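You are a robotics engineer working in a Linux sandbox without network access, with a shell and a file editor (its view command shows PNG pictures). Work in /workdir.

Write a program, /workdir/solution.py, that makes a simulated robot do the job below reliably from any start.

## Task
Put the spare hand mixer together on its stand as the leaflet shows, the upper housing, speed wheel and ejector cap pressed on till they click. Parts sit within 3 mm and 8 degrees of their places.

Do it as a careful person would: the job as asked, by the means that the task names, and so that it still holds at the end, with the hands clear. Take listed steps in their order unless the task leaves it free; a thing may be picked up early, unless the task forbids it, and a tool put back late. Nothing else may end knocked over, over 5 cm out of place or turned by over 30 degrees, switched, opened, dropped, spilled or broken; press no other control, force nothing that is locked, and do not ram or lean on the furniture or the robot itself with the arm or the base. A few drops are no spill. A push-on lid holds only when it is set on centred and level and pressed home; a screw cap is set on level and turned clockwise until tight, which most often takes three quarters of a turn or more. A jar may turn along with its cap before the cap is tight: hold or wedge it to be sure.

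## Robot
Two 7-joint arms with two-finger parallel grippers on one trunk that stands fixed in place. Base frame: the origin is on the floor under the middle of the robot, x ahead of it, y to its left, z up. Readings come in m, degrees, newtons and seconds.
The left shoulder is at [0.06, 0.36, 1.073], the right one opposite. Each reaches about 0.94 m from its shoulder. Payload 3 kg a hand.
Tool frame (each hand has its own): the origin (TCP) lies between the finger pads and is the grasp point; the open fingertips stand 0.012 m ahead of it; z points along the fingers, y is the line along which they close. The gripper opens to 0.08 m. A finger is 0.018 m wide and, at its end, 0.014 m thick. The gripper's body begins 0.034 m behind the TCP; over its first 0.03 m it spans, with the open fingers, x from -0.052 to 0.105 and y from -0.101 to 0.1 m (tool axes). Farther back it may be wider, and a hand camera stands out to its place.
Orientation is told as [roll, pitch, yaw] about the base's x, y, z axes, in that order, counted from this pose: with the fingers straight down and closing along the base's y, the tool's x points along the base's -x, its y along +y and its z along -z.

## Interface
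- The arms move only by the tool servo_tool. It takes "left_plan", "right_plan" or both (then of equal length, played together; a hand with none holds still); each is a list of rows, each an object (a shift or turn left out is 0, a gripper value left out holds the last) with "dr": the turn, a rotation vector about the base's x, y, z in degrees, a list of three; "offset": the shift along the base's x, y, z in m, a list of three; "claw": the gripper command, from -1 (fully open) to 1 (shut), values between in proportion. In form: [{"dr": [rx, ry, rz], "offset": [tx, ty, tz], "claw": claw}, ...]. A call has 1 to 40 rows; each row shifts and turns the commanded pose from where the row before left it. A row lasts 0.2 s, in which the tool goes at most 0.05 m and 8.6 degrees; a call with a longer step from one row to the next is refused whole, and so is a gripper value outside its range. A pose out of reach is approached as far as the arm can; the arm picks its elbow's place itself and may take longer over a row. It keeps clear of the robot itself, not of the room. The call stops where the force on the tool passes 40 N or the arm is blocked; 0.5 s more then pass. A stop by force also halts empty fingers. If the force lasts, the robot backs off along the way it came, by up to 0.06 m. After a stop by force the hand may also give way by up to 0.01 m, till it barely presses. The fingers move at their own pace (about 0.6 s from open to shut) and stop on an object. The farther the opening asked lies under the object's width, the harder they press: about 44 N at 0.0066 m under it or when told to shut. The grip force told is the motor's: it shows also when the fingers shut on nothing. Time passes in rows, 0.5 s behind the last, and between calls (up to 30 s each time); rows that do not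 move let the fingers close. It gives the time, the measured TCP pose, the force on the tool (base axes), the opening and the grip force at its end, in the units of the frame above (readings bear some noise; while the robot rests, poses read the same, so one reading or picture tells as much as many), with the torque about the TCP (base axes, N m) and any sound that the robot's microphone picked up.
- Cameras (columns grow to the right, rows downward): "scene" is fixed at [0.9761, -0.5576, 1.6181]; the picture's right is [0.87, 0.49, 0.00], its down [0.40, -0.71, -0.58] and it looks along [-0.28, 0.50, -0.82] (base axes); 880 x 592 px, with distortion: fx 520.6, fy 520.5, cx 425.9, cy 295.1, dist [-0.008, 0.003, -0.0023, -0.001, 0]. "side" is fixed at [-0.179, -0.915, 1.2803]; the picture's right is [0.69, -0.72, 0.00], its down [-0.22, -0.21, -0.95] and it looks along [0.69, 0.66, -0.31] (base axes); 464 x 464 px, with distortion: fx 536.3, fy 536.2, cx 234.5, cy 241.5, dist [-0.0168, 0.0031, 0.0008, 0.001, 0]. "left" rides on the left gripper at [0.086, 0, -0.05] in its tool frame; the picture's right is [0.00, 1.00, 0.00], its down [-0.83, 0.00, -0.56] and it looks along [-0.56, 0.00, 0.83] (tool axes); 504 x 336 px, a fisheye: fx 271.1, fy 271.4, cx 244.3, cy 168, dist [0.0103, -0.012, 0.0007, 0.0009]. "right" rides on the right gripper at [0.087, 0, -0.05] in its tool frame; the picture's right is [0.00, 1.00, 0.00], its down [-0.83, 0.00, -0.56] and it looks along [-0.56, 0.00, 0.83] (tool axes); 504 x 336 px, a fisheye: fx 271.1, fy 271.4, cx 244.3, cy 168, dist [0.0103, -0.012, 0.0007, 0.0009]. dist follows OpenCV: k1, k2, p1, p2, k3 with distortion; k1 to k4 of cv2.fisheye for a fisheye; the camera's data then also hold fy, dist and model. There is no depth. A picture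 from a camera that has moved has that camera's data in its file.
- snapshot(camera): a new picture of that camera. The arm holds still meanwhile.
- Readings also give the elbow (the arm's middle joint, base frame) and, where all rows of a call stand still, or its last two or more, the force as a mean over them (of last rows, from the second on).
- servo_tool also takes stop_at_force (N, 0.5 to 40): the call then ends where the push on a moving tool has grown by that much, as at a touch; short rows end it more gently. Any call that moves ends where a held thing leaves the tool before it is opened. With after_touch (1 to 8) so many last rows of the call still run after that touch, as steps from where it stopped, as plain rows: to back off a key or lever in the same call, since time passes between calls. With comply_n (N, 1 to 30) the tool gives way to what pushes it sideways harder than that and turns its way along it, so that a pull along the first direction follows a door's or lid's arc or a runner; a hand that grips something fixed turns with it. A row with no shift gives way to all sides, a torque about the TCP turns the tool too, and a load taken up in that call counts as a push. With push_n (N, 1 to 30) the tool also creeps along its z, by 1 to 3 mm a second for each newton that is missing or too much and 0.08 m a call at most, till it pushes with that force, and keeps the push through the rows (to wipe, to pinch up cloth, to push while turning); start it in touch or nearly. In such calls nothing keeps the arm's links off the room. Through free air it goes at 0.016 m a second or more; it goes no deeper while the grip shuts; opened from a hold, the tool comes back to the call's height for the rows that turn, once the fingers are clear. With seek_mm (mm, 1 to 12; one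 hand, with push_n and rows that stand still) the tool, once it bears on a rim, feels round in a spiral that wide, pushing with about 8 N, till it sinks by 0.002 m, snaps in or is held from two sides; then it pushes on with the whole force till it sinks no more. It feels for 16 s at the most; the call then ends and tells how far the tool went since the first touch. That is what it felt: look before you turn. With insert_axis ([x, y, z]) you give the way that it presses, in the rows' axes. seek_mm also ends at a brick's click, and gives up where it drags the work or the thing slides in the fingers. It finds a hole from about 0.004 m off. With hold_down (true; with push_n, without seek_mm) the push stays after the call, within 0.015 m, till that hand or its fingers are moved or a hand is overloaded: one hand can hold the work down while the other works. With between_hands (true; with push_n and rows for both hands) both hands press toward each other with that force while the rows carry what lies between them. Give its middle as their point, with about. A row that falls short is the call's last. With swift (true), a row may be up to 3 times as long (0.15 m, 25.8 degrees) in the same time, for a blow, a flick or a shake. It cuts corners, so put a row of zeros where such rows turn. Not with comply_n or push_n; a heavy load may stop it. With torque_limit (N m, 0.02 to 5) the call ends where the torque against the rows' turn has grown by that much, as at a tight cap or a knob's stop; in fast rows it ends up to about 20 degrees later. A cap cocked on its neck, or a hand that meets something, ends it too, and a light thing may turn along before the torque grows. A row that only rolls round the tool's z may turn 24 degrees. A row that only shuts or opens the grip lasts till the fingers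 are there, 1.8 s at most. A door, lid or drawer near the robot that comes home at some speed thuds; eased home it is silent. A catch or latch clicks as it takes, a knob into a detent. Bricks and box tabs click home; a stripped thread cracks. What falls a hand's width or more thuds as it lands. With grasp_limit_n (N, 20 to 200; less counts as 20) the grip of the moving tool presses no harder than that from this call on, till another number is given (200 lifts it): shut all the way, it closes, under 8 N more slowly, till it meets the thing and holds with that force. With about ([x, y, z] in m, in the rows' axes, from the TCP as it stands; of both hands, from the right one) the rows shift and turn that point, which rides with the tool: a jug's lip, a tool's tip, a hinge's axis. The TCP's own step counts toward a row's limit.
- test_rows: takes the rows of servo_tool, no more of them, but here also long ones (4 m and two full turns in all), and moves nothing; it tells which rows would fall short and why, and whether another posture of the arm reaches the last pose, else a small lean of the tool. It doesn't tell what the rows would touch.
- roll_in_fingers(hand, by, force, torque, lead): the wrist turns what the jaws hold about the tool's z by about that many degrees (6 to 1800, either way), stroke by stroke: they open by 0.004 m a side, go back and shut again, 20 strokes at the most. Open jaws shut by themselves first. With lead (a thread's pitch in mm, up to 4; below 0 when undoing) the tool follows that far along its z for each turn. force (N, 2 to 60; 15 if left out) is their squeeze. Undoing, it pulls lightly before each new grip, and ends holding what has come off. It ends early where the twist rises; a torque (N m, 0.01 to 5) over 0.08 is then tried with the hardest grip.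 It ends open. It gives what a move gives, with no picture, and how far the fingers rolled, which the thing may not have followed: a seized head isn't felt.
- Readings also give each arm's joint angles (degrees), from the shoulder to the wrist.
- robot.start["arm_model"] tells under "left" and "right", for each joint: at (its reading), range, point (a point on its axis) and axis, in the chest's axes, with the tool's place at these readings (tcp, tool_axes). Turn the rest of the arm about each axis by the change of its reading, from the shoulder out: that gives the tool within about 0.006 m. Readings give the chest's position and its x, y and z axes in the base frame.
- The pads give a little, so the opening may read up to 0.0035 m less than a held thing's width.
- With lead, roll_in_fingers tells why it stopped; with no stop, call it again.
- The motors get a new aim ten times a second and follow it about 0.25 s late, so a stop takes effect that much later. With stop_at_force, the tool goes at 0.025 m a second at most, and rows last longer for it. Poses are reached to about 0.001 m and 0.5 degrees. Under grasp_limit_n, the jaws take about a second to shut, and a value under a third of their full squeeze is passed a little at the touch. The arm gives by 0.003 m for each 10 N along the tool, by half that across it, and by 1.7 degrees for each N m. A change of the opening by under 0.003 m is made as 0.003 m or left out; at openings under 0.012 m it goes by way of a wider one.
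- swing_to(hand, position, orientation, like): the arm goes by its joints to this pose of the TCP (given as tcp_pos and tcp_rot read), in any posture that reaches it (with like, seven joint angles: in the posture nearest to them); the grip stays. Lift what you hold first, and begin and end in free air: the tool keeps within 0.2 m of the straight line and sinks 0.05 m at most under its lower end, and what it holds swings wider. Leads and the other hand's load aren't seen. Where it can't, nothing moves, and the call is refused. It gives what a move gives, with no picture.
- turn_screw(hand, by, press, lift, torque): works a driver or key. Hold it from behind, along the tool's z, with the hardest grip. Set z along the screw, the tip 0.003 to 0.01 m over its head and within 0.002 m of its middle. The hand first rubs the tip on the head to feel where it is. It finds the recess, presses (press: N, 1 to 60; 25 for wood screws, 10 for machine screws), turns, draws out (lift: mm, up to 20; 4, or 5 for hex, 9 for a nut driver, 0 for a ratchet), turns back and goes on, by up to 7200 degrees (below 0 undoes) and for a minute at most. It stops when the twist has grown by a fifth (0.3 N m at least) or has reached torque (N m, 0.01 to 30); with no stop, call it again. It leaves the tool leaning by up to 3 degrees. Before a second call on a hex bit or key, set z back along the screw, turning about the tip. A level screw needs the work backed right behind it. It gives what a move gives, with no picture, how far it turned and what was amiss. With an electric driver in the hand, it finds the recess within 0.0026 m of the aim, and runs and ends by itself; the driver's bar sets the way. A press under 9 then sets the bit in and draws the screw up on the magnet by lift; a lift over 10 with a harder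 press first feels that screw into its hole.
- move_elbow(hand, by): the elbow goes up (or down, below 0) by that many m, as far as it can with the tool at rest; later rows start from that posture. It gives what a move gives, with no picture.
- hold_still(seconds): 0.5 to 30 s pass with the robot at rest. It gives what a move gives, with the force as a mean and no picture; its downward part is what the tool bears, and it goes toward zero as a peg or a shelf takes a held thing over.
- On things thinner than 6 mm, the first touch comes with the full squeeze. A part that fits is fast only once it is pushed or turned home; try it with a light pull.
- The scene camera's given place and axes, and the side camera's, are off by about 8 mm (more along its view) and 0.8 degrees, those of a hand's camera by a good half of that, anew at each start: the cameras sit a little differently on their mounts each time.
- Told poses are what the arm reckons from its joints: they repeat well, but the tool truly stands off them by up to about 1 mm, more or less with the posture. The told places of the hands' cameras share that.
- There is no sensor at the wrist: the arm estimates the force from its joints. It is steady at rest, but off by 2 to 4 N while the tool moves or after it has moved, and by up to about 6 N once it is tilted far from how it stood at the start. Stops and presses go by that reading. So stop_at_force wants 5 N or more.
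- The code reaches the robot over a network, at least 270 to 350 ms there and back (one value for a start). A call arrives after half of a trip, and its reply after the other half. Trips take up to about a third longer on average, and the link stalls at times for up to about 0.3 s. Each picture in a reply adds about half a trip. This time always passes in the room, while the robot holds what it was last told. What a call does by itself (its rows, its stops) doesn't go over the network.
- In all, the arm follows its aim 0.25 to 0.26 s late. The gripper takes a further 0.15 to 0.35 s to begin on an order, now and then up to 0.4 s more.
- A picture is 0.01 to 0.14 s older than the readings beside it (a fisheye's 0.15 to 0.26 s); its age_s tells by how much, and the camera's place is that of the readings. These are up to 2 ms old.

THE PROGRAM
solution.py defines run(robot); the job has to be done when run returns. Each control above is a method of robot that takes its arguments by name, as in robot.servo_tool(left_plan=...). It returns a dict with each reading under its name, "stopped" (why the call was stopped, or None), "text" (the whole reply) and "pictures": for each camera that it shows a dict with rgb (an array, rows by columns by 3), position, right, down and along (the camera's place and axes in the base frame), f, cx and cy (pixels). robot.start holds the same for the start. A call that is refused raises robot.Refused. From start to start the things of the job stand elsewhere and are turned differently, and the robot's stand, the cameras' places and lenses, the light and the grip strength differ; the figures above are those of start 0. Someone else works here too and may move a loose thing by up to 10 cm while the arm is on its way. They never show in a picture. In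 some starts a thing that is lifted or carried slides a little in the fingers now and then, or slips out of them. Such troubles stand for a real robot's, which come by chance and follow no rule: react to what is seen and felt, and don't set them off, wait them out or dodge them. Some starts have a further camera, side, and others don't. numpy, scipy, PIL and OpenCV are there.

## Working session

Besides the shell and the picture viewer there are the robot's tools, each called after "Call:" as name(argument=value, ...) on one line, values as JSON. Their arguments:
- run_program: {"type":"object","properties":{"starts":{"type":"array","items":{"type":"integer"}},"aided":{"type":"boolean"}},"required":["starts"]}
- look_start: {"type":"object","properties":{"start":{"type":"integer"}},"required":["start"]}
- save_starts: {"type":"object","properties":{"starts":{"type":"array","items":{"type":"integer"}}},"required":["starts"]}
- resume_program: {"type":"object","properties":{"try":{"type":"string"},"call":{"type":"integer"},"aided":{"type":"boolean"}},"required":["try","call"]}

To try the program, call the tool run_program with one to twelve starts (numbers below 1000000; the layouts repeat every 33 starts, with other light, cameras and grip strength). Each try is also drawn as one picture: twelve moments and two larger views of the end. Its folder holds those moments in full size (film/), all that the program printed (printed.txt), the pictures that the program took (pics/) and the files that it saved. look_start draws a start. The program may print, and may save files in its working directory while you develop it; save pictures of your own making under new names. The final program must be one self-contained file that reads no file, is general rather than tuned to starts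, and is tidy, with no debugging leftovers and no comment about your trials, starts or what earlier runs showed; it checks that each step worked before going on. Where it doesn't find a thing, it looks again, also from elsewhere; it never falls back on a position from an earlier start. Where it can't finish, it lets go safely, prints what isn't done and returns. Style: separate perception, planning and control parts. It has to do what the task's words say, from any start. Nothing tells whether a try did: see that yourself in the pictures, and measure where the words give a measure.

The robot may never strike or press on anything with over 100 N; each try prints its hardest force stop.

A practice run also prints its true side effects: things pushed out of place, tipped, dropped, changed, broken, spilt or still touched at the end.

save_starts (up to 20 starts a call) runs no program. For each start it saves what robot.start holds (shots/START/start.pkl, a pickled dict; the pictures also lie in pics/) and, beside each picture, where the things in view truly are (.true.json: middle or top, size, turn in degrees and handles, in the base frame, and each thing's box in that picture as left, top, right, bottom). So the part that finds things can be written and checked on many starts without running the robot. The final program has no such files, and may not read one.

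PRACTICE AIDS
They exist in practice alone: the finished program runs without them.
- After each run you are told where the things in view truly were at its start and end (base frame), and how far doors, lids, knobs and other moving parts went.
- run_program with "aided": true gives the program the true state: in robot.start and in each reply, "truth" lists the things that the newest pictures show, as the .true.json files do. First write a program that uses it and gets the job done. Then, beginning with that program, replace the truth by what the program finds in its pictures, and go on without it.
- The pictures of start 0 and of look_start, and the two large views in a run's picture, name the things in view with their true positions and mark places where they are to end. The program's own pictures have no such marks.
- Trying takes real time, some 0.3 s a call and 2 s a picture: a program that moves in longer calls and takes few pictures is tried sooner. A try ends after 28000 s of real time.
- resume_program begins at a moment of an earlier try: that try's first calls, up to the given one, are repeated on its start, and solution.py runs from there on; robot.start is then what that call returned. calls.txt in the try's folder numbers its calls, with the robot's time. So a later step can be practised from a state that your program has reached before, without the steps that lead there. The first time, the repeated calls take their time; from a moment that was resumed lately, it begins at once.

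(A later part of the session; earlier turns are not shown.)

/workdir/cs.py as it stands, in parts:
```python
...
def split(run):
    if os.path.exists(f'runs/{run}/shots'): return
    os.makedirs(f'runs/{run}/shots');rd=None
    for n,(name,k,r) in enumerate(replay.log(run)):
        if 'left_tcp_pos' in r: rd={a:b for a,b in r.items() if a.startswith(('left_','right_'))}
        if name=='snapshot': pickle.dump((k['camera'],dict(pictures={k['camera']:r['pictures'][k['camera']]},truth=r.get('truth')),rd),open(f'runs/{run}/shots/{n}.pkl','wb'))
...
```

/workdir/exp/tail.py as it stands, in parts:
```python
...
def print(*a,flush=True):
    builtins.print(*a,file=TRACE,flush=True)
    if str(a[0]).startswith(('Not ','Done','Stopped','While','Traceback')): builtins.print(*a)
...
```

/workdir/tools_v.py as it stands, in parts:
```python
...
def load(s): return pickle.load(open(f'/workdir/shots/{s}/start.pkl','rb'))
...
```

```bash
cd /workdir && export OMP_NUM_THREADS=1 OPENBLAS_NUM_THREADS=1 && python springs.py 032; cat src/h_plan.py
```

```text
# ======================================================================================
# Planning
# ======================================================================================


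class Step(NamedTuple):
    """One part's place in the assembly."""
    kind: Kind
    parent: Kind
    place: tuple            # of its origin on the parent
    entry: float            # the height over the seat at which it meets its pocket, pin or lip
    fall: float = 0.0       # how far over the seat it may be let go, where the fingers cannot follow it
    clicks: bool = False

    @property
    def seat(self):
        return shift(*self.place)

    def holds(self, pose):
        """Tells whether a pose on the parent is this seat, as nearly as a picture can show."""
        far, angle = self.kind.offset(pose, self.seat)
        if self.kind is BEATER:
            return far < 10 and lean(pose) < 9 and pose[2, 3] < self.seat[2, 3] + 4
        return far < 5 and angle < max(6, 250 / self.kind.shape.radius)


STEPS = [
    Step(LOWER, STAND, (-16, 0, 20), 8.0),
    Step(MOTOR, LOWER, (0, 0, 4), 10.7, fall=7),
    Step(WHEEL, LOWER, (-50, 17.5, 6), 10.8, fall=6),
    Step(WHEEL, LOWER, (-50, -17.5, 6), 10.8, fall=6),
    Step(BRUSH, LOWER, (33.5, 19.5, 4), 10.7, fall=7),
    Step(BRUSH, LOWER, (33.5, -19.5, 4), 10.7, fall=7),
    Step(SWITCH, LOWER, (74, 0, 4), 11.6, fall=7),
    Step(YOKE, LOWER, (-50, 0, 38), 11.6, fall=3),
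    Step(SPRING, YOKE, (0, 0, 8.5), 15.5, fall=7),
    Step(UPPER, LOWER, (0, 0, 27.6), 6.2, clicks=True),
    Step(CAP, UPPER, (-56, 0, 94), 8.7, clicks=True),
    Step(DIAL, UPPER, (-20, 0, 94), 7.8, clicks=True),
    Step(BEATER, STAND, (102, 28, 20), 25.6, fall=12),
    Step(BEATER, STAND, (102, -28, 20), 25.6, fall=12),
]

# What a grasp is good for: to set the part in, to pass it to the other hand, to put it down in a
# better way, or just to get it away from where it is.
TO_SEAT, TO_PASS, TO_MOVE, TO_FREE = "seat", "pass", "move", "free"


class Grasp(NamedTuple):
    pose: np.ndarray        # of the tool, in the part's frame
    width: float
    cost: float
    use: str = TO_SEAT
    spare: float = 15.0     # how much wider the fingers are on their way to it

    @property
    def approach_opening(self):
        return min(80.0, self.width + self.spare)

    @property
    def release_opening(self):
        return min(80.0, self.width + 8)


def pinches(points, yaws, width, tilts=(0, -8, 8, -15, 15, -22, 22, -30, 30), cost=0.0, use=TO_SEAT, depth=0.0):
    """Grasps of a width at these points, so deep on the pads; the first point and tilt are liked best."""
    return [Grasp(pointing(*point, yaw, tilt) @ shift(z=-depth), width,
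                  cost + 0.2 * (point != points[0]) + (tilt - tilts[0]) ** 2 / 500, use)
            for point in points for yaw in yaws for tilt in tilts]


STEM_YAWS = (0, -10, 10, -20, 20)
GRASPS = {
    LOWER: pinches([(-5, -38, 30), (-20, -38, 30), (-5, 38, 30), (-20, 38, 30)], (0, 180), 6.5),
    MOTOR: pinches([(0, 0, 38)], (0, 180), 44),
    WHEEL: pinches([(0, 0, 35.5)], (0,), 13),
    BRUSH: pinches([(0, 0, 38.5), (-2.5, 0, 38.5), (2.5, 0, 38.5)], (0,), 14)
    + pinches([(0, 0, 38.5)], (90,), 12, cost=0.5),
    SWITCH: pinches([(0, 0, 36), (-2.5, 0, 36), (2.5, 0, 36)], (0,), 26) + pinches([(0, 0, 36)], (90,), 12, cost=0.5),
    YOKE: pinches([(0, 0, 14.5), (0, 0, 16)], (90,), 18),
    SPRING: pinches([(0, 0, 17)], (0,), 13),
    UPPER: pinches([(5, 0, 86), (-10, 0, 86), (25, 0, 86)], (180,), 26) + pinches([(5, 0, 86)], (0,), 26, cost=2),
    CAP: pinches([(0, 0, 15), (0, 0, 16.5)], (0,), 17.8),
    DIAL: pinches([(0, 0, 14.5), (0, 0, 16)], (0,), 21),
    BEATER: pinches([(0, 0, 112)], (0,), 45, (50, 42, 58, 70, 80, 90), use=TO_PASS)
    + pinches([(0, 0, 108)], (45,), 33, (70, 58, 80, 90), cost=6, use=TO_PASS, depth=13)
    + pinches([(0, 0, 50)], STEM_YAWS, 6, (-90, -85))
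    + pinches([(0, 0, 50), (0, 0, 58)], STEM_YAWS, 6, (-90, -85), cost=3, depth=5),
}

# Where each part can be pinched, however it lies: points between two faces, the line's yaw and the width.
PINCH_SITES = {
    LOWER: [([(x, y, 26) for x in (-5, -25, 20) for y in (-38, 38)], 0, 6.5)],
    MOTOR: [([(0, 0, 20), (0, 0, 30)], 0, 44), ([(0, -14, 5), (0, 14, 5)], 90, 26)],
    WHEEL: [([(0, 0, 27)], 0, 13), ([(0, 0, 16)], 0, 28.8), ([(0, 0, 38), (0, 0, 4)], 0, 8)],
    BRUSH: [([(0, 0, z) for z in (26, 18, 31, 8)], yaw, width) for yaw, width in ((0, 14), (90, 12))],
    SWITCH: [([(0, 0, z) for z in (24, 17, 29, 8)], yaw, width) for yaw, width in ((0, 26), (90, 12))],
    YOKE: [([(0, y, 4) for y in (0, -12, 12, -23, 23)], 90, 18), ([(0, 0, 4), (-5, 0, 4), (5, 0, 4)], 0, 56),
           ([(0, 0, 18)], 0, 6.9)],
    SPRING: [([(0, 0, 8), (0, 0, 11), (0, 0, 5)], 0, 13)],
    UPPER: [([(5, 0, 82), (-25, 0, 82), (30, 0, 82)], 0, 26), ([(-90.5, 0, 7), (90.5, 0, 7)], 90, 3.5),
            ([(x, y, 60) for y in (0, -6, 6) for x in (-56.75, 56)], 90, 25.5)],
    CAP: [([(0, 0, 7.5), (0, 0, 10)], 0, 17.8)],
    DIAL: [([(0, 0, 6), (0, 0, 8)], 0, 21)],
    BEATER: [*(([(0, 0, 60), (0, 0, 42)], yaw, 6) for yaw in range(0, 90, 15)), ([(0, 0, 106)], 0, 45.6),
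             *(([(side, side, 106)], 45, 33) for side in (-10.6, 10.6))],
}

# How far off upright a part may be let go without toppling.
STEADY = {WHEEL: 2, BRUSH: 8, SWITCH: 8, SPRING: 24, LOWER: 8, UPPER: 33, MOTOR: 20, YOKE: 24, CAP: 27, DIAL: 33}

ON_PADS = [(x, z, (x * x + z * z) / 25) for x, z in ((0, 2), (0, 6), (-5, 7), (5, 7), (-6.5, 8.3), (6.5, 8.3))]
REGRASP_COST = 25.0
FLIP_COST = 12.0
MEETING_PLACE = np.array([690.0, 40.0])     # where both hands reach well

# From where the hands' cameras overlook the table: x, y, the height over it and the tilt.
VANTAGE_POINTS = {"left": [(600, 180, 220, 0), (700, 220, 210, 12)],
                  "right": [(600, -380, 200, 5), (560, -120, 220, 12), (600, -230, 220, 0)]}


def usual_grasps(part):
    """The grasps that serve a part's step as it stands upright."""
    return GRASPS[part.kind]


def square_grasps(part):
    """Pinches from all round, on all of the pads, that serve to put the part down in a better way."""
    grasps, spun = [], np.array([part.placed() @ spin for spin in part.kind.spins])
    for points, yaw, width in PINCH_SITES[part.kind]:
        for point, side, tilt in product(points, (0, 180) if part.kind.period == 360 else (0,), range(0, 360, 8)):
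            pose = pointing(*point, yaw + side, tilt)
            if np.any((spun @ pose)[:, 2, 2] < -0.5):
                grasps += [Grasp(pose @ shift(-x, 0, -z), width, 0.5 * (point != points[0]) + cost, TO_MOVE)
                           for x, z, cost in ON_PADS]
    return grasps


def skew_grasps(part):
    """Pinches that do not lie square on the part, to get it out of a corner or from the end of the reach."""
    kind, grasps, back = part.kind, [], inverse(part.placed())
    for yaw, tilt, roll in product(range(0, 360, 15), (0, -15, 15, -30, 30), (0, -10, 10, -20, 20)):
        hand = back @ pointing(0, 0, 0, yaw, tilt) @ turn(x=roll)
        for points, line, width in PINCH_SITES[kind]:
            across = max(abs(hand[:3, 1] @ (spin @ turn(z=line))[:3, 1]) for spin in kind.spins)
            skew = np.degrees(np.arccos(min(across, 1)))
            for point, (x, z, cost) in product(points if skew < 42 else (), ON_PADS[1:4]):
                hand[:3, 3] = point
                pose = hand @ shift(-x, 0, -z)
                cloud = apply(inverse(pose), kind.shape.cloud)
                between = cloud[np.all(np.abs(cloud - [0, 0, 3]) < [9, width + 8, 9], axis=1), 1]
                if len(between) and abs(between.max() + between.min()) < 6 and np.ptp(between) < 70:
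                    grasps.append(Grasp(pose, max(width, np.ptp(between)), cost + 4 + skew / 2, TO_FREE))
    return grasps


def hand_boxes(opening, width=None):
    """The low and high corners of boxes round the hand; with a width, the fingers' way to it is included."""
    inner, outer = (opening if width is None else width) / 2, opening / 2
    finger = np.array([[[-9, inner, -6], [9, outer + 14, 12.5]], [[-9.5, inner + 8, -15], [9.5, outer + 19, -6]],
                       [[-10, inner + 9, -25], [10, outer + 23, -15]], [[-11, inner + 11, -34], [11, outer + 27, -25]]])
    body = [[[-32, -102, -110], [32, 102, -34]], [[-53, -30, -90], [-32, 30, -44]], [[32, -25, -100], [96, 25, -48]],
            [[96, -25, -100], [106, 25, -56]], [[-50, -50, -260], [50, 50, -110]]]
    return np.concatenate([finger, np.sort(finger * [1, -1, 1], axis=1), body])


def load_box(kind, pose):
    """A box round a part that has this pose in the hand."""
    points = apply(pose, kind.shape.cloud)
    return np.array([[points.min(axis=0), points.max(axis=0)]])


def hand_body(tool, opening):
    """A hand as an obstacle for the other."""
    shape = Shape(2.5)
    for low, high in hand_boxes(opening):
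        shape.box(*(high - low)[:2], low[2], high[2], shift(*(high + low)[:2] / 2))
    return Body(Kind("hand", shape, []), tool)


def gap(tool, boxes, body, horizon=20.0):
    """The distance from the boxes to the body, up to the horizon; below 0 where they cut into it."""
    shape, local, least = body.kind.shape, inverse(tool) @ body.placed(), horizon
    middle = apply(local, shape.middle)
    near = np.linalg.norm(middle - np.clip(middle, boxes[:, 0], boxes[:, 1]), axis=1) < shape.radius + horizon
    points = local[:3, :3] @ shape.cloud.T + local[:3, 3:] if near.any() else None
    for low, high in boxes[near]:
        close = points[:, (points[2] > low[2] - least - 20) & (points[2] < high[2] + max(least, 0))]
        outside = np.maximum(low[:, None] - close, close - high[:, None])
        distances = np.linalg.norm(np.maximum(outside, 0), axis=0) + np.minimum(outside.max(axis=0), 0)
        least = distances.min(initial=least)
    return least


def lowest(tool, boxes):
    """The height of each box's lowest corner."""
    return tool[2, 3] + (boxes * tool[2, :3]).min(axis=1).sum(axis=1)


def too_low(tool, boxes, level):
    """How far the hand has to rise for its fingers, and with more room its body, to be clear of the level."""
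    heights = lowest(tool, boxes) - level
    return max(0.8 - heights.min(), 6 - heights[8:].min())


def crowding(tool, boxes, bodies, room):
    """The cost of having less than so much room round the boxes; infinite where they would touch."""
    cost = 0.0
    for body in bodies:
        free = gap(tool, boxes, body, room)
        if free < 0.3:
            return np.inf
        cost += 4 * (1 - free / room) ** 2
    return cost


def next_probe(probes):
    """Where a hole most likely is, from rows of x, y and the height at which the part stopped there."""
    probes = np.array(probes)
    grid = np.mgrid[-6:6.1:0.5, -6:6.1:0.5].reshape(2, -1).T
    far = np.linalg.norm(grid[:, None] - probes[:, :2], axis=2)
    misfits = []
    for chamfer in (0.0, 3.0):
        rim = probes[:, 2] - np.minimum(far, chamfer)
        misfits.append(2 * np.log1p((rim - np.median(rim, axis=1, keepdims=True)) ** 2 / 0.2).sum(axis=1))
    cost = np.minimum(*misfits) + np.sum(grid ** 2, axis=1) / 4
    return grid[np.argmin(np.where(far.min(axis=1) > (1.2 if len(probes) < 4 else 0.7), cost, np.inf))]


class Linkage:
    """An arm's joints, to tell in what posture and how easily it reaches a pose."""

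    EASY = np.array([0.0, 35, 0, 95, 0, 50, -45])
    STRAIGHT_ELBOW = 36.0

    def __init__(self, model, chest):
        self.at, self.limits = np.array(model["at"], float), np.array(model["range"], float)
        self.limits[3, 0] = self.STRAIGHT_ELBOW
        self.side = np.sign(model["point"][0][1])
        self.points, self.axes = apply(chest, 1000 * np.array(model["point"])), unit(model["axis"]) @ chest[:3, :3].T
        self.tool = shift(*apply(chest, 1000 * np.array(model["tcp"])))
        self.tool[:3, :3] = Rotation.from_matrix(chest[:3, :3] @ np.transpose(model["tool_axes"])).as_matrix()

    def forward(self, joints):
        """The tool's poses, and the joints' points and axes, for rows of joint angles."""
        poses, points, axes = np.tile(np.eye(4), (len(joints), 1, 1)), [], []
        for point, axis, change in zip(self.points, self.axes, (joints - self.at).T):
            points.append(poses[:, :3, :3] @ point + poses[:, :3, 3])
            axes.append(poses[:, :3, :3] @ axis)
            poses[:, :3, :3] = poses[:, :3, :3] @ Rotation.from_rotvec(np.outer(change, axis), degrees=True).as_matrix()
            poses[:, :3, 3] = points[-1] - poses[:, :3, :3] @ point
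        return poses @ self.tool, np.stack(points, axis=1), np.stack(axes, axis=1)

    def solve(self, goals):
        """Joint angles for these poses, and a cost of the strain in each that is infinite out of reach."""
        goals = np.array(goals)
        joints = np.tile(self.EASY, (len(goals), 1))
        joints[:, 0] = np.degrees(np.arctan2(*(goals[:, :2, 3] - self.points[0, :2]).T[::-1]))
        twist = self.forward(joints)[0][:, :3, :3].transpose(0, 2, 1) @ goals[:, :3, :3]
        joints[:, 6] += np.degrees(np.arctan2(twist[:, 1, 0] - twist[:, 0, 1], twist[:, 0, 0] + twist[:, 1, 1]))
        for _ in range(30):
            poses, points, axes = self.forward(joints)
            twist = Rotation.from_matrix(goals[:, :3, :3] @ poses[:, :3, :3].transpose(0, 2, 1)).as_rotvec()
            error = np.c_[goals[:, :3, 3] - poses[:, :3, 3], 200 * twist]
            slopes = np.concatenate([np.cross(axes, poses[:, None, :3, 3] - points), 200 * axes], axis=2)
            normal = slopes.transpose(0, 2, 1) @ slopes + 200 * np.eye(6)
            step = np.degrees(slopes @ np.linalg.solve(normal, error[..., None]))[..., 0]
            joints += step * np.minimum(1, 15 / np.abs(step).max(axis=1, keepdims=True).clip(1e-9))
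            joints[:, :6] = np.clip(joints[:, :6], *self.limits[:6].T)
        joints[:, 6] = wrap(joints[:, 6] - self.limits[6].mean()) + self.limits[6].mean()
        margins = np.minimum(joints - self.limits[:, 0], self.limits[:, 1] - joints)
        strain = 10 * np.sum(np.maximum(0, 1 - margins / [35, 25, 35, 35, 35, 40, 60]) ** 2, axis=1)
        reached = (np.linalg.norm(error, axis=1) < 1) & np.all(margins > [10, 8, 10, 10, 10, 10, 20], axis=1)
        reached &= self.side * goals[:, 1, 2] < 0.85    # fingers that point outward need the elbow across the trunk
        return joints, np.where(reached, strain, np.inf)


class Choice(NamedTuple):
    """A tool pose at which to take or to leave a part."""
    cost: float
    tool: np.ndarray = None
    grasp: Grasp = None
    fall: float = 0.0

    def dearer(self, cost):
        return self._replace(cost=self.cost + cost)


class Shove(NamedTuple):
    """A push with shut fingers."""
    cost: float
    start: np.ndarray       # the tool's poses
    end: np.ndarray
    outcome: np.ndarray     # the pose that the part is likely to have then


def cheapest(choices, appraise, slack=0.0, most=np.inf):
< truncated lines 301-323 >
...st):
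        tool = shift(*-apply(pose, kind.shape.middle)[:2], -np.min(kind.shape.cloud @ pose[2, :3])) @ pose @ grasp.pose
        fall = max(0.0, too_low(tool, boxes, 0) + 0.5)
        return Choice(cost + fall + 4 * (1 + tool[2, 2]), shift(z=fall) @ tool, grasp, fall)

    line, boxes, choices = unit(grasp.pose[:3, 1] * [1, 1, 0]), hand_boxes(grasp.release_opening), []
    flanks = kind.flanks if abs(line[0]) > 0.9 else ()
    for rest in {sign * rest for rest in kind.rests + flanks for sign in (-1, 1)}:
        steady = 15 if rest else STEADY[kind]
        for share in np.linspace(-1, 1, 7):
            choice = lowered(turn(*line * (rest + share * steady)), abs(rest) / 4 + (10 if rest else 4) * share ** 2)
            if choice.tool[2, 2] < -0.5 and choice.fall <= min(steady / 3, 5):
                choices.append(choice)
    anyhow = FINGERS_DOWN @ inverse(grasp.pose)
    anyhow[:3, 3] = 0
    return sorted([*choices, lowered(anyhow, 40)], key=lambda choice: choice.cost)


class Planner:
    """Chooses grasps, postures and ways for one arm."""

    HOVER = 45.0    # how far behind a grasp the hand stops to look

    def __init__(self, bench, linkage):
        self.bench, self.linkage = bench, linkage
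        self.failures = []      # tool poses at which something went wrong

    def bad_luck(self, tool):
        """The cost of trying again much as the arm has tried in vain."""
        return sum(12 for failure in self.failures
                   if distance(tool, failure) < 50 and np.linalg.norm(difference(tool, failure)[3:]) < 20)

    def others(self, *parts):
        return [body for body in self.bench.bodies if body not in parts and not body.held]

    def reachable(self, choices):
        """The choices that the arm reaches with its hand and wrist clear, the strain added to their costs."""
        level = self.bench.level
        choices = [choice for choice in choices if choice.tool[2, 2] < 0.15
                   and too_low(choice.tool, hand_boxes(choice.grasp.width if choice.grasp else 30), level) < 0]
        if not choices:
            return []
        joints, strains = self.linkage.solve([choice.tool for choice in choices])
        wrists = self.linkage.forward(joints)[1][:, 5]
        room = np.minimum(KDTree(self.bench.cloud()[::4]).query(wrists, distance_upper_bound=100)[0],
                          wrists[:, 2] - level)
        return [choice.dearer(strain + self.bad_luck(choice.tool))
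                for choice, strain, free in zip(choices, strains, room) if strain < np.inf and free > 70]

    def appraise_taking(self, part, choice, others):
        """Adds the cost of the crowding, with the fingers as far open as there is room for."""
        def crowded(option):
            opening, width = option.grasp.approach_opening, option.grasp.width
            boxes = hand_boxes(opening, width)
            if (too_low(option.tool, boxes, self.bench.level) > 0 or gap(option.tool, hand_boxes(opening), part, 1) < 0
                    or option.grasp.use in (TO_MOVE, TO_FREE) and gap(option.tool, hand_boxes(width + 4), part, 1) < 0):
                return Choice(np.inf)
            cost = crowding(option.tool, boxes, others, 12)
            if cost < np.inf:
                cost += crowding(option.tool @ shift(z=-self.HOVER), boxes, others, 6)
            return option.dearer(cost)

        return cheapest([choice, choice._replace(grasp=choice.grasp._replace(spare=8.0)).dearer(5)], crowded)

    def take(self, part, grasps, sequel, hands=()):
        """The best tool pose to take the part; sequel tells the cost of going on from such a choice."""
        def appraise(choice):
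            cost = sequel(choice)
            return self.appraise_taking(part, choice.dearer(cost), others) if cost < np.inf else Choice(np.inf)

        others, choices, spun = [*self.others(part), *hands], [], [part.placed() @ spin for spin in part.kind.spins]
        for grasp in grasps:
            for tool in (pose @ grasp.pose for pose in spun[:1 if grasp.use == TO_FREE else None]):
                if grasp.use in (TO_SEAT, TO_PASS):
                    choices.append(Choice(grasp.cost, tool, grasp))
                elif tool[2, 2] < -0.5 and abs(tool[2, 1]) < 0.6:
                    slant = 4 * (1 + tool[2, 2]) + 8 * abs(tool[2, 1])
                    choices.append(Choice(REGRASP_COST + grasp.cost + slant, tool, grasp))
        return cheapest(self.reachable(choices), appraise, 0.5)

    def leavings(self, step, grasps):
        """The tool poses at which the arm can set the step's part in with these grasps."""
        spun = [self.bench.goal(step) @ spin for spin in step.kind.spins]
        return self.reachable(Choice(0.0, pose @ grasp.pose, grasp) for grasp in grasps for pose in spun)

    def leave(self, step, leavings):
        """The best of the leavings, each at the best height to let go."""
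        others = self.others(*self.bench.loose(step.kind))

        def crowded(choice):
            boxes = hand_boxes(choice.grasp.release_opening, choice.grasp.width)
            return choice.dearer(crowding(shift(z=choice.fall) @ choice.tool, boxes, others, 4))

        falls = np.linspace(0, step.fall, int(np.ceil(step.fall / 1.5)) + 1)
        choices = [choice._replace(fall=fall).dearer(0.5 * fall) for choice in leavings for fall in falls]
        return cheapest(choices, crowded)

    def sequel(self, step):
        """A function that tells what it costs to go on with the step once a grasp is made."""
        leavings, known = self.leavings(step, [grasp for grasp in GRASPS[step.kind] if grasp.use == TO_SEAT]), {}

        def cost(taking):
            grasp = taking.grasp
            if grasp.use == TO_PASS:
                return np.inf if leavings else 0.0
            ways = unflipped(step.kind, taking.tool, [choice for choice in leavings if choice.grasp is grasp])
            key = grasp.use, grasp.pose.tobytes(), *(way.cost for way in ways)
            if key not in known:
                known[key] = (self.leave(step, ways) if grasp.use == TO_SEAT else stances(step.kind, grasp)[0]).cost
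            return known[key]

        return cost

    def put_down(self, part, grasp, near, outlook):
        """The best tool pose to put a held part on the table; outlook tells what it costs to take it up from there."""
        grasp, level = grasp._replace(pose=inverse(part.pose)), self.bench.level
        spots = np.mgrid[WORK_AREA[0, 0] + 75:790:25, WORK_AREA[0, 1] + 150:WORK_AREA[1, 1] - 130:25].reshape(2, -1).T
        room = KDTree(self.bench.cloud()[::4, :2]).query(spots)[0]
        costs = np.linalg.norm(spots - near, axis=1) / 80 + np.abs(spots[:, 0] - 660) / 40 + 400 / (room + 1)
        places = []
        for index in np.argsort(costs):
            if len(places) < 12 and all(np.linalg.norm(spots[index] - spots[other]) > 60 for other in places):
                places.append(index)
        ways = [way.dearer(6 * rank) for rank, way in enumerate(stances(part.kind, grasp)[:3])]
        choices = [way._replace(tool=shift(*spots[index], level) @ turn(z=yaw) @ way.tool).dearer(costs[index])
                   for index in places for yaw in range(0, 360, 30) for way in ways]
        boxes = np.concatenate([hand_boxes(grasp.release_opening, grasp.width), load_box(part.kind, part.pose)])

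        def appraise(choice):
            ghost = Body(part.kind, choice.tool @ part.pose)
            if apply(ghost.pose, part.kind.shape.cloud)[:, 0].min() < WORK_AREA[0, 0] + 25:
                return Choice(np.inf)
            cost = sum(crowding(choice.tool @ shift(z=-back), boxes, self.others(), 25) for back in (0, self.HOVER))
            return choice.dearer(cost + min(outlook(ghost), 100)) if cost < np.inf else Choice(np.inf)

        return cheapest(self.reachable(choices), appraise, 12, 16)

    def shoves(self, part):
        """The pushes that the arm can give a part on the table, through its middle or near an end."""
        cloud, centre, boxes = apply(part.pose, part.kind.shape.cloud), part.centre(), hand_boxes(0)
        gyration, others = np.var(cloud[:, :2], axis=0).sum(), self.others(part)
        stroke = max(40, 0.75 * part.kind.shape.radius)
        postures = [pointing(0, 0, 0, *angles) for angles in product(range(0, 360, 30), (0, -25, 25))]

        def crowded(choice):
            start = inverse(travel) @ choice.tool
            if min(gap(start @ shift(z=-back), boxes, part) for back in (0, 20)) < 2:
                return Choice(np.inf)
            return choice.dearer(sum(crowding(tool @ shift(z=-back), boxes, others, 6) for back in (0, self.HOVER)
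                                     for tool in (start, (start + choice.tool) / 2, choice.tool)))

        for angle, lane in product(range(0, 360, 30), (0, -0.5, 0.5, -0.85, 0.85)):
            way, side = turn(z=angle)[:3, :2].T
            levers, travel = (cloud - centre) @ side, shift(*(stroke + 10) * way)
            first = np.argmin(cloud @ way + 1000 * (np.abs(levers - lane * np.abs(levers).max()) > 8))
            slide = stroke / (1 + levers[first] ** 2 / gyration)
            swivel = turn(z=-np.degrees(slide * levers[first] / gyration))
            outcome = shift(*centre + slide * way) @ swivel @ shift(*-centre) @ part.pose
            if not self.bench.has_room(part, outcome):
                continue
            starts = []
            for posture, run_up, ground in product(postures, (16, 28), (0.5, BOARD_TOP)):
                tool = shift(*cloud[first] - run_up * way) @ posture
                floor = max(cloud[first, 2] - 9, self.bench.level + ground)
                if floor < cloud[first, 2]:
                    starts.append(Choice(ground / 2, shift(z=too_low(tool, boxes, floor)) @ tool))
            ends = self.reachable(start._replace(tool=travel @ start.tool) for start in self.reachable(starts))
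            best = cheapest(ends, crowded, 5)
            if best.cost < np.inf:
                yield Shove(best.cost, inverse(travel) @ best.tool, best.tool, outcome)

    def viewpoint(self, target, far, avoid=()):
        """A tool pose from which the camera looks down on the target past the fingers, from about so far."""
        choices = []
        for factor, yaw, tilt in product((1, 1.25, 1.6), range(-90, 91, 30), (0, -15, 15)):
            tool = pointing(*target, yaw, tilt) @ shift(0.5 * factor * far - 86, 0, 50 - 0.866 * factor * far)
            if all(angle_between(tool[:3, 0], other[:3, 0]) > 45 for other in avoid):
                choices.append(Choice(4 * (factor - 1) + abs(yaw) / 60 + abs(tilt) / 30, tool))
        choices = [choice for choice in choices if too_low(choice.tool, hand_boxes(30), self.bench.level + 55) < 0]
        return cheapest(self.reachable(choices),
                        lambda choice: choice.dearer(3 * crowding(choice.tool, hand_boxes(30), self.others(), 25))).tool

    def route(self, joints, start, goal, boxes, floor, hands=()):
        """Poses from start to goal: up, across as low as is clear and over the floor, and down."""
        aim = self.linkage.solve([goal])[0][0]
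        count = int(max(distance(start, goal) / 20, np.abs(aim - joints).max() / 4)) + 3
        shares = (1 - np.cos(np.linspace(0, np.pi, count))) / 2
        across = self.linkage.forward(joints + np.outer(shares, aim - joints))[0]
        first, last = (np.r_[0, 0, 0, difference(*pair)[3:]] for pair in ((start, across[0]), (goal, across[-1])))
        across = np.array([nudged(pose, first + share * (last - first)) for pose, share in zip(across, shares)])
        bodies = [*self.others(), *hands]
        for height in np.arange(min(start[2, 3], goal[2, 3]), self.bench.level + 330, 12):
            ends = [np.r_[pose[:2, 3], max(pose[2, 3], height)] for pose in (start, goal)]
            across[:, :3, 3] = ends[0] + np.outer(shares, ends[1] - ends[0])
            if (all(lowest(pose, boxes).min() > floor for pose in across)
                    and all(gap(pose, boxes, body, 15) >= 15 for pose in across for body in bodies)):
                break
        return [across[0], *across, across[-1], goal]


class Strategy:
    """Chooses which hand takes a part and how, with a view to the step that it is for."""

    def __init__(self, bench, planners, step):
        self.bench, self.planners = bench, planners
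        self.sequels = {hand: planner.sequel(step) for hand, planner in planners.items()}

    def taking(self, part, tiers=3):
        """The hand and its choice: a grasp that serves the step if there is a good one, else a makeshift."""
        options = []
        for source, good_enough in ((usual_grasps, 30), (square_grasps, 75), (skew_grasps, 0))[:tiers]:
            grasps = source(part)
            for hand, planner in self.planners.items():
                options.append((hand, planner.take(part, grasps, self.sequels[hand])))
            best = min(options, key=lambda option: option[1].cost)
            if best[1].cost < good_enough:
                break
        return best

    def shoving(self, part):
        """The hand and the push after which a part is likely to be easiest to take, or at least nearer and freer."""
        found, options = part.pose, []
        for hand, shove in [(hand, shove) for hand, planner in self.planners.items() for shove in planner.shoves(part)]:
            part.pose = shove.outcome
            cost = min(self.taking(part, 2)[1].cost, 100) + abs(part.centre()[0] - 650) / 10
            options.append((hand, shove._replace(cost=shove.cost / 3 + cost)))
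        part.pose = found
        return min(options, key=lambda option: option[1].cost, default=(None, None))

    def outlook(self, ghost):
        """What it costs, over what it must, to take up a part that is let go in this pose and comes to rest."""
        kind = ghost.kind
        rest = min(kind.rests + kind.flanks, key=lambda rest: abs(rest - lean(ghost.pose)))
        pose = turn(*unit(np.cross(UP, ghost.pose[:3, 2])) * (rest - lean(ghost.pose))) @ ghost.pose
        pose[:3, 3] = ghost.pose[:3, 3]
        lying = rest != kind.rests[0]
        cost = self.taking(Body(kind, kind.laid(pose, self.bench.level)), 2 if lying else 1)[1].cost
        return cost - REGRASP_COST - 5 if cost > REGRASP_COST + 5 and lying else cost

    def meeting(self, giver, taker, part, opening):
        """Where a hand is to hold a beater, which has this pose in it, so that the other can take it best."""
        def appraise(choice):
            hand = hand_body(choice.tool, opening)
            return choice.dearer(self.planners[taker].take(Body(part.kind, choice.tool @ part.pose), GRASPS[part.kind],
                                                           self.sequels[taker], [hand]).cost)

        place = shift(*MEETING_PLACE, self.bench.level + 170)
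        choices = [Choice(abs(yaw) / 20, place @ turn(z=yaw - 86) @ inverse(part.pose)) for yaw in range(-60, 61, 15)]
        return cheapest(self.planners[giver].reachable(choices), appraise, 5).tool
```

View /workdir/view/a.png

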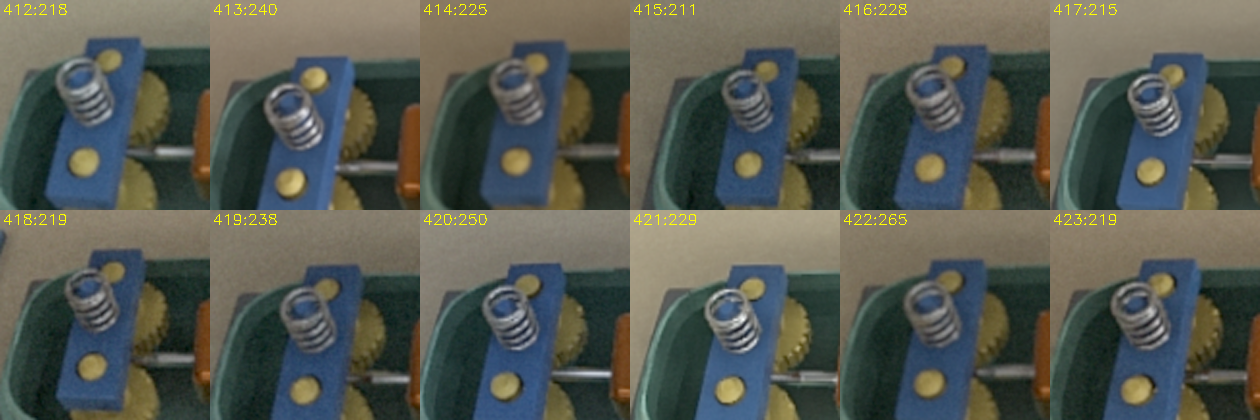

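```bash
cd /workdir && sed -n 298,325p src/h_plan.py; sed -n 120,420p src/j_job.py
```

```text
def cheapest(choices, appraise, slack=0.0, most=np.inf):
    """The best of the choices after an appraisal that can only add to their costs.

    The search ends when nothing better by the slack is left, or when the most choices have passed.
    """
    passed = [Choice(np.inf)]
    for choice in sorted(choices, key=lambda c: c.cost):
        if choice.cost + slack >= passed[0].cost or len(passed) > most:
            break
        choice = appraise(choice)
        if choice.cost < np.inf:
            passed = sorted([*passed, choice], key=lambda c: c.cost)
    return passed[0]


def unflipped(kind, start, choices):
    """The choices, made dearer where from the tool's start they would turn a two-sided part end for end."""
    return [choice.dearer(FLIP_COST * (kind.period == 180 and choice.tool[:3, 1] @ start[:3, 1] < 0))
            for choice in choices]


def stances(kind, grasp):
    """The ways to put a part down with this grasp, at the origin of a bare table; upright ones cost least."""
    def lowered(pose, cost):
        tool = shift(*-apply(pose, kind.shape.middle)[:2], -np.min(kind.shape.cloud @ pose[2, :3])) @ pose @ grasp.pose
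        fall = max(0.0, too_low(tool, boxes, 0) + 0.5)
        return Choice(cost + fall + 4 * (1 + tool[2, 2]), shift(z=fall) @ tool, grasp, fall)
        for view in self.look_round(target, 170, 1):
            self.bench.refit(view, parent, SETTLED)
            trace("parent", self.bench.dbg, parent)  # DEV
            for done, part in list(self.seated.items()):
                shows = Edges(view, part, self.bench.bodies).in_sight > 0.3
                if shows and done in self.seated and done.kind is not LOWER and not done.clicks:
                    self.confirm(view, done, Bench.DOUBTFUL)
        return not self.bench.missing

    def confirm(self, view, step, sure):
        """Checks a seated part in a picture; if it does not show in its place, it counts as missing."""
        part = self.seated[step]
        value = self.bench.refit(view, part, SEATED)
        trace("  confirm", step.kind.name, value, difference(part.pose, step.seat), part)  # DEV
        if value > sure and step.holds(part.pose):
            part.pose = part.resting_pose()
            return
        for done, other in list(self.seated.items()):
            if part in (other, other.carrier):
                del self.seated[done]
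                self.bench.lose(other)

    def note_seated(self, step, part):
        parent = self.bench.all(step.parent)[0]
        part.pose, part.carrier = inverse(parent.placed()) @ part.placed(), parent
        self.seated[step] = part.stand_at(step.seat[2, 3])
        self.link.clicked = False

    # ---- Handling ----

    def fetch(self, step):
        """Goes to a loose part, looks at it closely, and takes it."""
        strategy = self.strategy(step)
        parts = self.bench.loose(step.kind)
        in_the_way = [part for part in parts if np.linalg.norm((part.placed() - self.bench.goal(step))[:2, 3]) < 60]
        options = [(part, *strategy.taking(part)) for part in in_the_way or parts]
        part, hand, choice = min(options, key=lambda option: option[2].cost - 50 * option[0].strayed)
        arm = self.arms[hand]
        try:
            for _ in range(3):
                if choice.cost == np.inf:
                    self.shove(part, strategy)
                    raise Setback(f"no hand could take the {step.kind.name} where it was")
                trace("plan", hand, choice.cost, choice.grasp[1:], choice.tool[:3, 2], choice.grasp.pose[:3, 2:].T)  # DEV
                self.other(arm).park()
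                arm.travel(choice.tool @ shift(z=-Planner.HOVER), choice.grasp.approach_opening)
                believed = part.pose
                if not self.bench.refind(arm.look(), part):
                    trace("not there", self.bench.dbg, part)  # DEV
                    raise Setback(f"the {step.kind.name} is not where it was")
                trace("pre", self.bench.dbg, part, difference(part.pose, believed))  # DEV
                far, angle = step.kind.offset(part.pose, believed)
                if far < 7 and angle < 14:
                    break
                hand, choice = strategy.taking(part)
                arm = self.arms[hand]
            else:
                raise Setback(f"the {step.kind.name} does not show clearly")
            arm.take(part, choice.grasp, part.pose @ inverse(believed) @ choice.tool)
        except Setback:
            self.bench.lose(part)
            raise
        self.bench.finds.clear()
        if step.kind is not SPRING and (step.kind is not BEATER or part.strayed):
            spread = TUMBLED if arm.grasp.use == TO_FREE else SNATCHED if lean(believed) > 3 else GRIPPED
            self.bench.refit_held(arm.look(), part, spread)
            trace("  taken", *self.bench.dbg, part)  # DEV
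        arm.lift(45 if step.kind is BEATER else 25)
        return arm

    def shove(self, part, strategy):
        """Pushes a part that no hand can take a little way over the table, if there is a way to."""
        hand, shove = strategy.shoving(part)
        trace("shove", hand, shove and (shove.cost, shove.start[:3, 2:].T, shove.end[:3, 3]))  # DEV
        if shove:
            arm = self.arms[hand]
            self.other(arm).park()
            arm.travel(shove.start @ shift(z=-Planner.HOVER), opening=0)
            if arm.feel(shove.start, 4, 2.5) < 2.5:
                arm.feel(shove.end, 4)
                part.pose = shove.outcome
                trace("  shoved", part, difference(arm.pose, shove.end))  # DEV
            arm.back_away()

    def put_down(self, arm, outlook=lambda ghost: 0.0):
        """Sets the held part down on a free spot of the table."""
        part, bench = arm.load, self.bench
        near = MEETING_PLACE if part.kind is BEATER else arm.pose[:2, 3]
        choice = arm.planner.put_down(part, arm.grasp, near, outlook)
        if choice.cost == np.inf:
            raise Failure(f"there is no room to put the {part.kind.name} down")
        goal = choice.tool @ part.pose  # DEV
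        trace("put down", choice.cost, choice.fall, goal[:3, 3], lean(goal), choice.tool[:3, 2])  # DEV
        self.other(arm).park()
        arm.travel(shift(z=30) @ choice.tool)
        bench.refit_held(arm.look(), part, SAGGED)
        trace("  in hand", *bench.dbg, part)  # DEV
        arm.feel(shift(z=-choice.fall - 6) @ choice.tool, expected=choice.fall + 9)
        trace("  touched", (arm.pose - choice.tool)[2, 3])  # DEV
        arm.follow([shift(z=0.5) @ arm.pose])
        arm.release()
        bench.lose(part)

    def hand_over(self, giver, step):
        """Holds the beater out for the other hand, which takes it by its stem."""
        taker, part, bench, strategy = self.other(giver), giver.load, self.bench, self.strategy(step)
        offer = strategy.meeting(giver.hand, taker.hand, part, giver.grasp.release_opening)
        if offer is None:
            raise Setback("the beater cannot be passed on as it is held")
        giver.travel(offer)
        bench.refit_held(giver.look(), part, (1, 0.5, 3, 2, 2, 2))
        trace("  in hand", *bench.dbg, part)  # DEV
        seen = Body(part.kind, part.placed(self.link.tools))
        hands = [hand_body(giver.pose, giver.grasp.release_opening)]
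        choice = taker.planner.take(seen, GRASPS[part.kind], strategy.sequels[taker.hand], hands)
        if choice.cost == np.inf:
            raise Setback("the other hand cannot take the beater")
        trace("  taker", choice.cost, choice.tool[:3, 2], offer[:3, 2])  # DEV
        taker.travel(choice.tool @ shift(z=-110), 30, hands)
        taker.settle(choice.tool @ shift(z=-Planner.HOVER), 15)
        believed = seen.pose
        bench.refit(taker.look(), seen, (2, 2, 2, 1, 1, 2))
        trace("  taker sees", bench.dbg, difference(seen.pose, believed), seen)  # DEV
        part.pose = inverse(giver.pose) @ seen.pose
        try:
            giver.check_load()
            taker.take(part, choice.grasp, seen.pose @ inverse(believed) @ choice.tool)
        except Setback:
            taker.back_away(70)
            raise
        giver.load = None
        giver.set_opening(giver.grasp.approach_opening)
        giver.back_away(70)
        giver.park()
        taker.check_load()
        return taker

    def seat(self, arm, step):
        """Brings the held part over its place, looks, and sets it in."""
        part, bench, parent = arm.load, self.bench, self.bench.all(step.parent)[0]
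        choice = arm.planner.leave(step, unflipped(step.kind, arm.pose, arm.planner.leavings(step, [arm.grasp])))
        if choice.cost == np.inf:
            raise Setback(f"the {part.kind.name} cannot be set in as it is held")
        spin = inverse(bench.goal(step)) @ choice.tool @ inverse(arm.grasp.pose)
        over = shift(z=step.entry + (40 if step.kind is UPPER else 15)) @ bench.goal(step) @ spin @ inverse(part.pose)
        if step.kind is BEATER:
            arm.travel(shift(z=15) @ over @ shift(z=-70))
            arm.settle(over, 20)
        else:
            arm.travel(over)
        view = arm.look()
        rolls = range(-16, 17, 2) if step.kind is BEATER else [0]       # a round stem rolls between the pads
        bench.refit_held(view, part, SWUNG if step.kind in (UPPER, BEATER) else SAGGED, rolls)
        trace("  in hand", *bench.dbg, part)  # DEV
        if step.kind not in (UPPER, BEATER):
            bench.refit(view, parent, SETTLED)
            trace("parent", bench.dbg, parent)  # DEV
        self.insert(arm, step, bench.goal(step) @ spin @ inverse(part.pose))
        arm.release()
        part.pose = bench.goal(step) @ spin
        self.note_seated(step, part)
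        view = arm.look()
        if step.kind not in (UPPER, BEATER):
            bench.refit(view, parent, SETTLED)
        if step.clicks:
            bench.refit(view, part, SETTLED)
            trace("  clicked", bench.dbg, part)  # DEV
        else:
            self.confirm(view, step, 0.3)

    def insert(self, arm, step, target):
        """Lowers the part by feel, tries the likeliest spot beside where it stays high, and presses catches home."""
        clear, deep = step.entry + 3, min(step.fall + 2, step.entry - 1.5) if step.fall else 3.5
        arm.settle(shift(z=arm.pose[2, 3] - target[2, 3]) @ target)
        if arm.feel(shift(z=clear) @ target, 3, 2) > 2:
            arm.lift(20)
            raise Setback(f"the {step.kind.name} meets something over its place")
        aside, probes, presses = np.zeros(2), [], 0
        while len(probes) < self.PROBES and presses < 3:
            arm.settle(shift(*aside, clear) @ target)
            height = arm.feel(shift(*aside, -2.5) @ target) - 2.5
            trace("down", aside, height, difference(arm.pose, target), arm.link.reading[arm.hand + "_contact_force"])  # DEV
            if height < deep and not step.clicks:
                arm.follow([shift(z=0.7) @ arm.pose])
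                return
            if height < deep and not self.link.clicked:
                arm.press(28)
                presses += 1
                trace("pressed", self.link.clicked, difference(arm.pose, target))  # DEV
            if step.clicks and self.link.clicked:
                return
            probes.append([*(arm.pose - target)[:2, 3] / 2 + aside / 2, height])
            arm.follow([shift(z=clear - height) @ arm.pose])
            aside = next_probe(probes)
        arm.lift(30)
        raise Setback(f"the {step.kind.name} does not go home")

    # ---- The whole job ----

    def advance(self, step):
        """One round for a step: from empty hands and known places, it takes the part and does with it what it can."""
        for arm in self.arms.values():
            arm.check_load()
            if arm.load:
                self.put_down(arm, self.strategy(step).outlook)
        while self.bench.missing:
            self.search(self.bench.missing[0])
        if step in self.seated or (step.kind is UPPER or step is STEPS[-2]) and not self.inspect(step):
            return
        arm = self.fetch(step)
        if arm.grasp.use == TO_PASS:
            arm = self.hand_over(arm, step)
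        if arm.grasp.use == TO_SEAT:
            self.seat(arm, step)

    def assemble(self):
        self.survey()
        spent = dict.fromkeys(STEPS, 0.0)
        while self.steps_left() or not self.inspect(STEPS[-1]):
            step, begun = self.steps_left()[0], self.link.reading["clock"]
            trace("==", step.kind.name, self.link.reading["clock"])  # DEV
            if spent[step] >= self.PATIENCE:
                raise Failure(f"the {step.kind.name} could not be put in place")
            try:
                self.advance(step)
            except Setback as setback:
                print(f"Setback: {setback}.")
            spent[step] += max(self.ROUND, self.link.reading["clock"] - begun)

    def clear_away(self):
        """Puts down what is still held, and takes both hands away."""
        for arm in sorted(self.arms.values(), key=lambda arm: arm.load is None):
            try:
                if arm.load:
                    self.put_down(arm)
                arm.park()
            except (Setback, Failure) as trouble:
                print(f"While clearing away: {trouble}.")


def run(robot):
    job = Job(robot)
    try:
        job.assemble()
    except Exception as trouble:
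        print(f"Stopped: {trouble}.")
        print(__import__("traceback").format_exc()[-900:] if not isinstance(trouble, (Setback, Failure)) else "")  # DEV
    job.clear_away()
    left = [step.kind.name for step in job.steps_left()]
    print(f"Not done: {', '.join(left)}." if left else "Done: the mixer is assembled.")
```

```bash
cd /workdir && head -c 1200 runs/032_start419/calls.txt; echo; ls runs/032_start419/pics | wc -l; ls runs/032_start419/pics | head; cat springs.py
```

```text
1 5.5 s servo_tool
2 5.8 s snapshot
3 9.7 s servo_tool
4 10.0 s snapshot
5 16.2 s servo_tool
6 21.5 s servo_tool
7 21.8 s snapshot
8 27.2 s servo_tool
9 27.5 s snapshot
10 31.4 s servo_tool
11 31.7 s snapshot
12 67.1 s servo_tool
13 75.2 s servo_tool
14 75.5 s snapshot
15 78.3 s servo_tool
16 79.7 s servo_tool
17 81.1 s servo_tool
18 83.3 s servo_tool
19 84.8 s servo_tool
20 85.1 s snapshot
21 87.9 s servo_tool
22 94.2 s servo_tool
23 94.5 s snapshot
24 96.8 s servo_tool
25 98.8 s servo_tool
26 100.2 s servo_tool
27 102.7 s servo_tool
28 103.7 s servo_tool
29 105.5 s servo_tool
30 107.7 s servo_tool
31 108.0 s snapshot
32 117.4 s servo_tool
33 125.5 s servo_tool
34 125.8 s snapshot
35 128.2 s servo_tool
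36 130.4 s servo_tool
37 132.5 s servo_tool
38 132.8 s snapshot
39 135.4 s servo_tool
40 140.1 s servo_tool
41 140.5 s snapshot
42 142.7 s servo_tool
43 144.7 s servo_tool
44 146.1 s servo_tool
45 148.8 s servo_tool
46 149.8 s servo_tool
47 151.5 s servo_tool
48 153.7 s servo_tool
49 154.0 s snapshot
50 163.1 s servo_tool
51 171.0 s servo_tool
52 171.3 s snapshot
53 173.4 s servo_tool
54 175.7 s servo_tool
55 177.1 s servo_tool
56 177.4 s snapshot
57 179.8 s servo_tool
58 186.6 s se
150
000_left.json
000_left.png
000_right.json
000_right.png
000_scene.json
000_scene.png
000_side.json
000_side.png
003_left.json
003_left.png
import sys,glob,json,numpy as np,cv2
from PIL import Image
def proj(j,p):
    R=np.array([j['right'],j['down'],j['along']]);l=R@(np.array(p)/1000-j['position']);r=np.hypot(*l[:2]);a=np.arctan2(r,l[2])
    return l[:2]/r*a*j['f']+[j['cx'],j['cy']],np.linalg.norm(l)*1000
def crop(f,j,p,r,k):
    (x,y),d=proj(j,p);R=int(r*j['f']/d);x,y=int(x),int(y)
    if not(20<x<484 and 20<y<316): return None,d
    im=np.pad(np.array(Image.open(f).convert('RGB')),((300,300),(300,300),(0,0)))[y+300-R:y+300+R,x+300-R:x+300+R]
    return cv2.resize(im,(k,k),interpolation=cv2.INTER_CUBIC),d
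if __name__=='__main__':
  tiles=[]
  for run in sorted(glob.glob(f'runs/{sys.argv[1]}_start*')):
    last=None
    for f in sorted(glob.glob(run+'/pics/*t.png'),key=lambda f:int(f.split('/')[-1].split('_')[0])):
        j=json.load(open(f[:-3]+'json'));im,d=crop(f,j,(765,-39,812),32,210)
        if im is None or not 150<d<200: continue
        a=im.astype(float)+4;blue=(np.log(a[...,2]/a[...,0])>.6)&(np.log(a[...,2]/a[...,1])>.25)
        if blue[50:160,50:160].mean()>.12: last=im,f
    im=np.clip(255*(last[0]/255.)**.7,0,255).astype(np.uint8)[::-1,::-1].copy();cv2.putText(im,run[-3:]+':'+last[1].split('/')[-1][:3],(2,14),0,.5,(255,255,0),1);tiles.append(im)
  tiles+=[tiles[0]*0]*(-len(tiles)%6)
  Image.fromarray(np.vstack([np.hstack(tiles[i:i+6]) for i in range(0,len(tiles),6)])).save('view/a.png')
```

```bash
cd /workdir && python - <<'E'
import glob,json,numpy as np
for run in ('419','420','422'):
    print(run)
    out=[]
    for f in sorted(glob.glob(f'runs/032_start{run}/pics/*_right.json'),key=lambda f:int(f.split('/')[-1].split('_')[0])):
        n=int(f.split('/')[-1].split('_')[0]);j=json.load(open(f))
        if 85<n<175:
            r=np.array(j['right']);p=np.array(j['position'])*1000
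            out.append('%d:(%d,%d,%d|%d)'%(n,*p,np.degrees(np.arctan2(r[1],r[0]))))
    print(' '.join(out))
E
```

```text
419
114:(641,-429,872|152) 118:(645,-430,827|154) 122:(782,-209,878|179) 131:(781,-208,901|179) 133:(754,-357,871|-164) 138:(753,-356,827|-165) 141:(743,-207,877|179) 150:(744,-207,905|179) 152:(634,-511,860|115) 159:(631,-507,815|114) 162:(644,-616,845|179) 169:(555,-531,912|90) 171:(599,-451,912|29) 174:(599,-605,913|149)
420
126:(688,-453,872|-153) 131:(690,-451,827|-153) 134:(785,-211,877|179) 143:(784,-209,901|179) 146:(644,-346,862|83) 152:(643,-345,817|84) 156:(646,-615,847|179) 163:(559,-529,906|89) 165:(603,-453,907|30) 167:(603,-604,907|149) 170:(560,-530,872|90)
422
108:(655,-419,873|160) 113:(658,-419,827|161) 116:(785,-208,879|-179) 126:(786,-208,899|-179) 129:(659,-364,863|103) 133:(661,-368,817|107) 137:(669,-615,847|179) 144:(584,-529,907|90) 146:(626,-454,907|29) 148:(627,-604,907|150) 151:(629,-529,898|89) 157:(612,-530,857|89) 161:(747,-178,907|179)
```

```bash
cd /workdir && for s in 353 354 356; do d=$(ls -d runs/*_start$s | tail -1); echo $d; grep -E "^(==|plan|put down)" $d/printed.txt | grep -A4 -E "brush|switch" | cut -c1-110 | head -16; done; for d in runs/02[5-8]_* runs/030_*; do echo -n "${d:14}:$(grep -c '^put down' $d/printed.txt) "; done
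```

```text
runs/027_start353
runs/027_start354
runs/027_start356
330:0 331:0 334:0 337:0 339:0 340:0 341:0 342:0 344:0 345:0 346:0 347:0 200:0 201:0 337:0 339:0 340:0 344:0 346:0 348:0 349:0 350:0 351:0 352:0 337:0 353:0 354:0 355:0 356:0 357:0 358:0 359:0 360:0 361:0 362:0 363:0 364:0 365:0 366:0 367:0 368:0 369:0 370:0 371:0 365:0 366:0 
```

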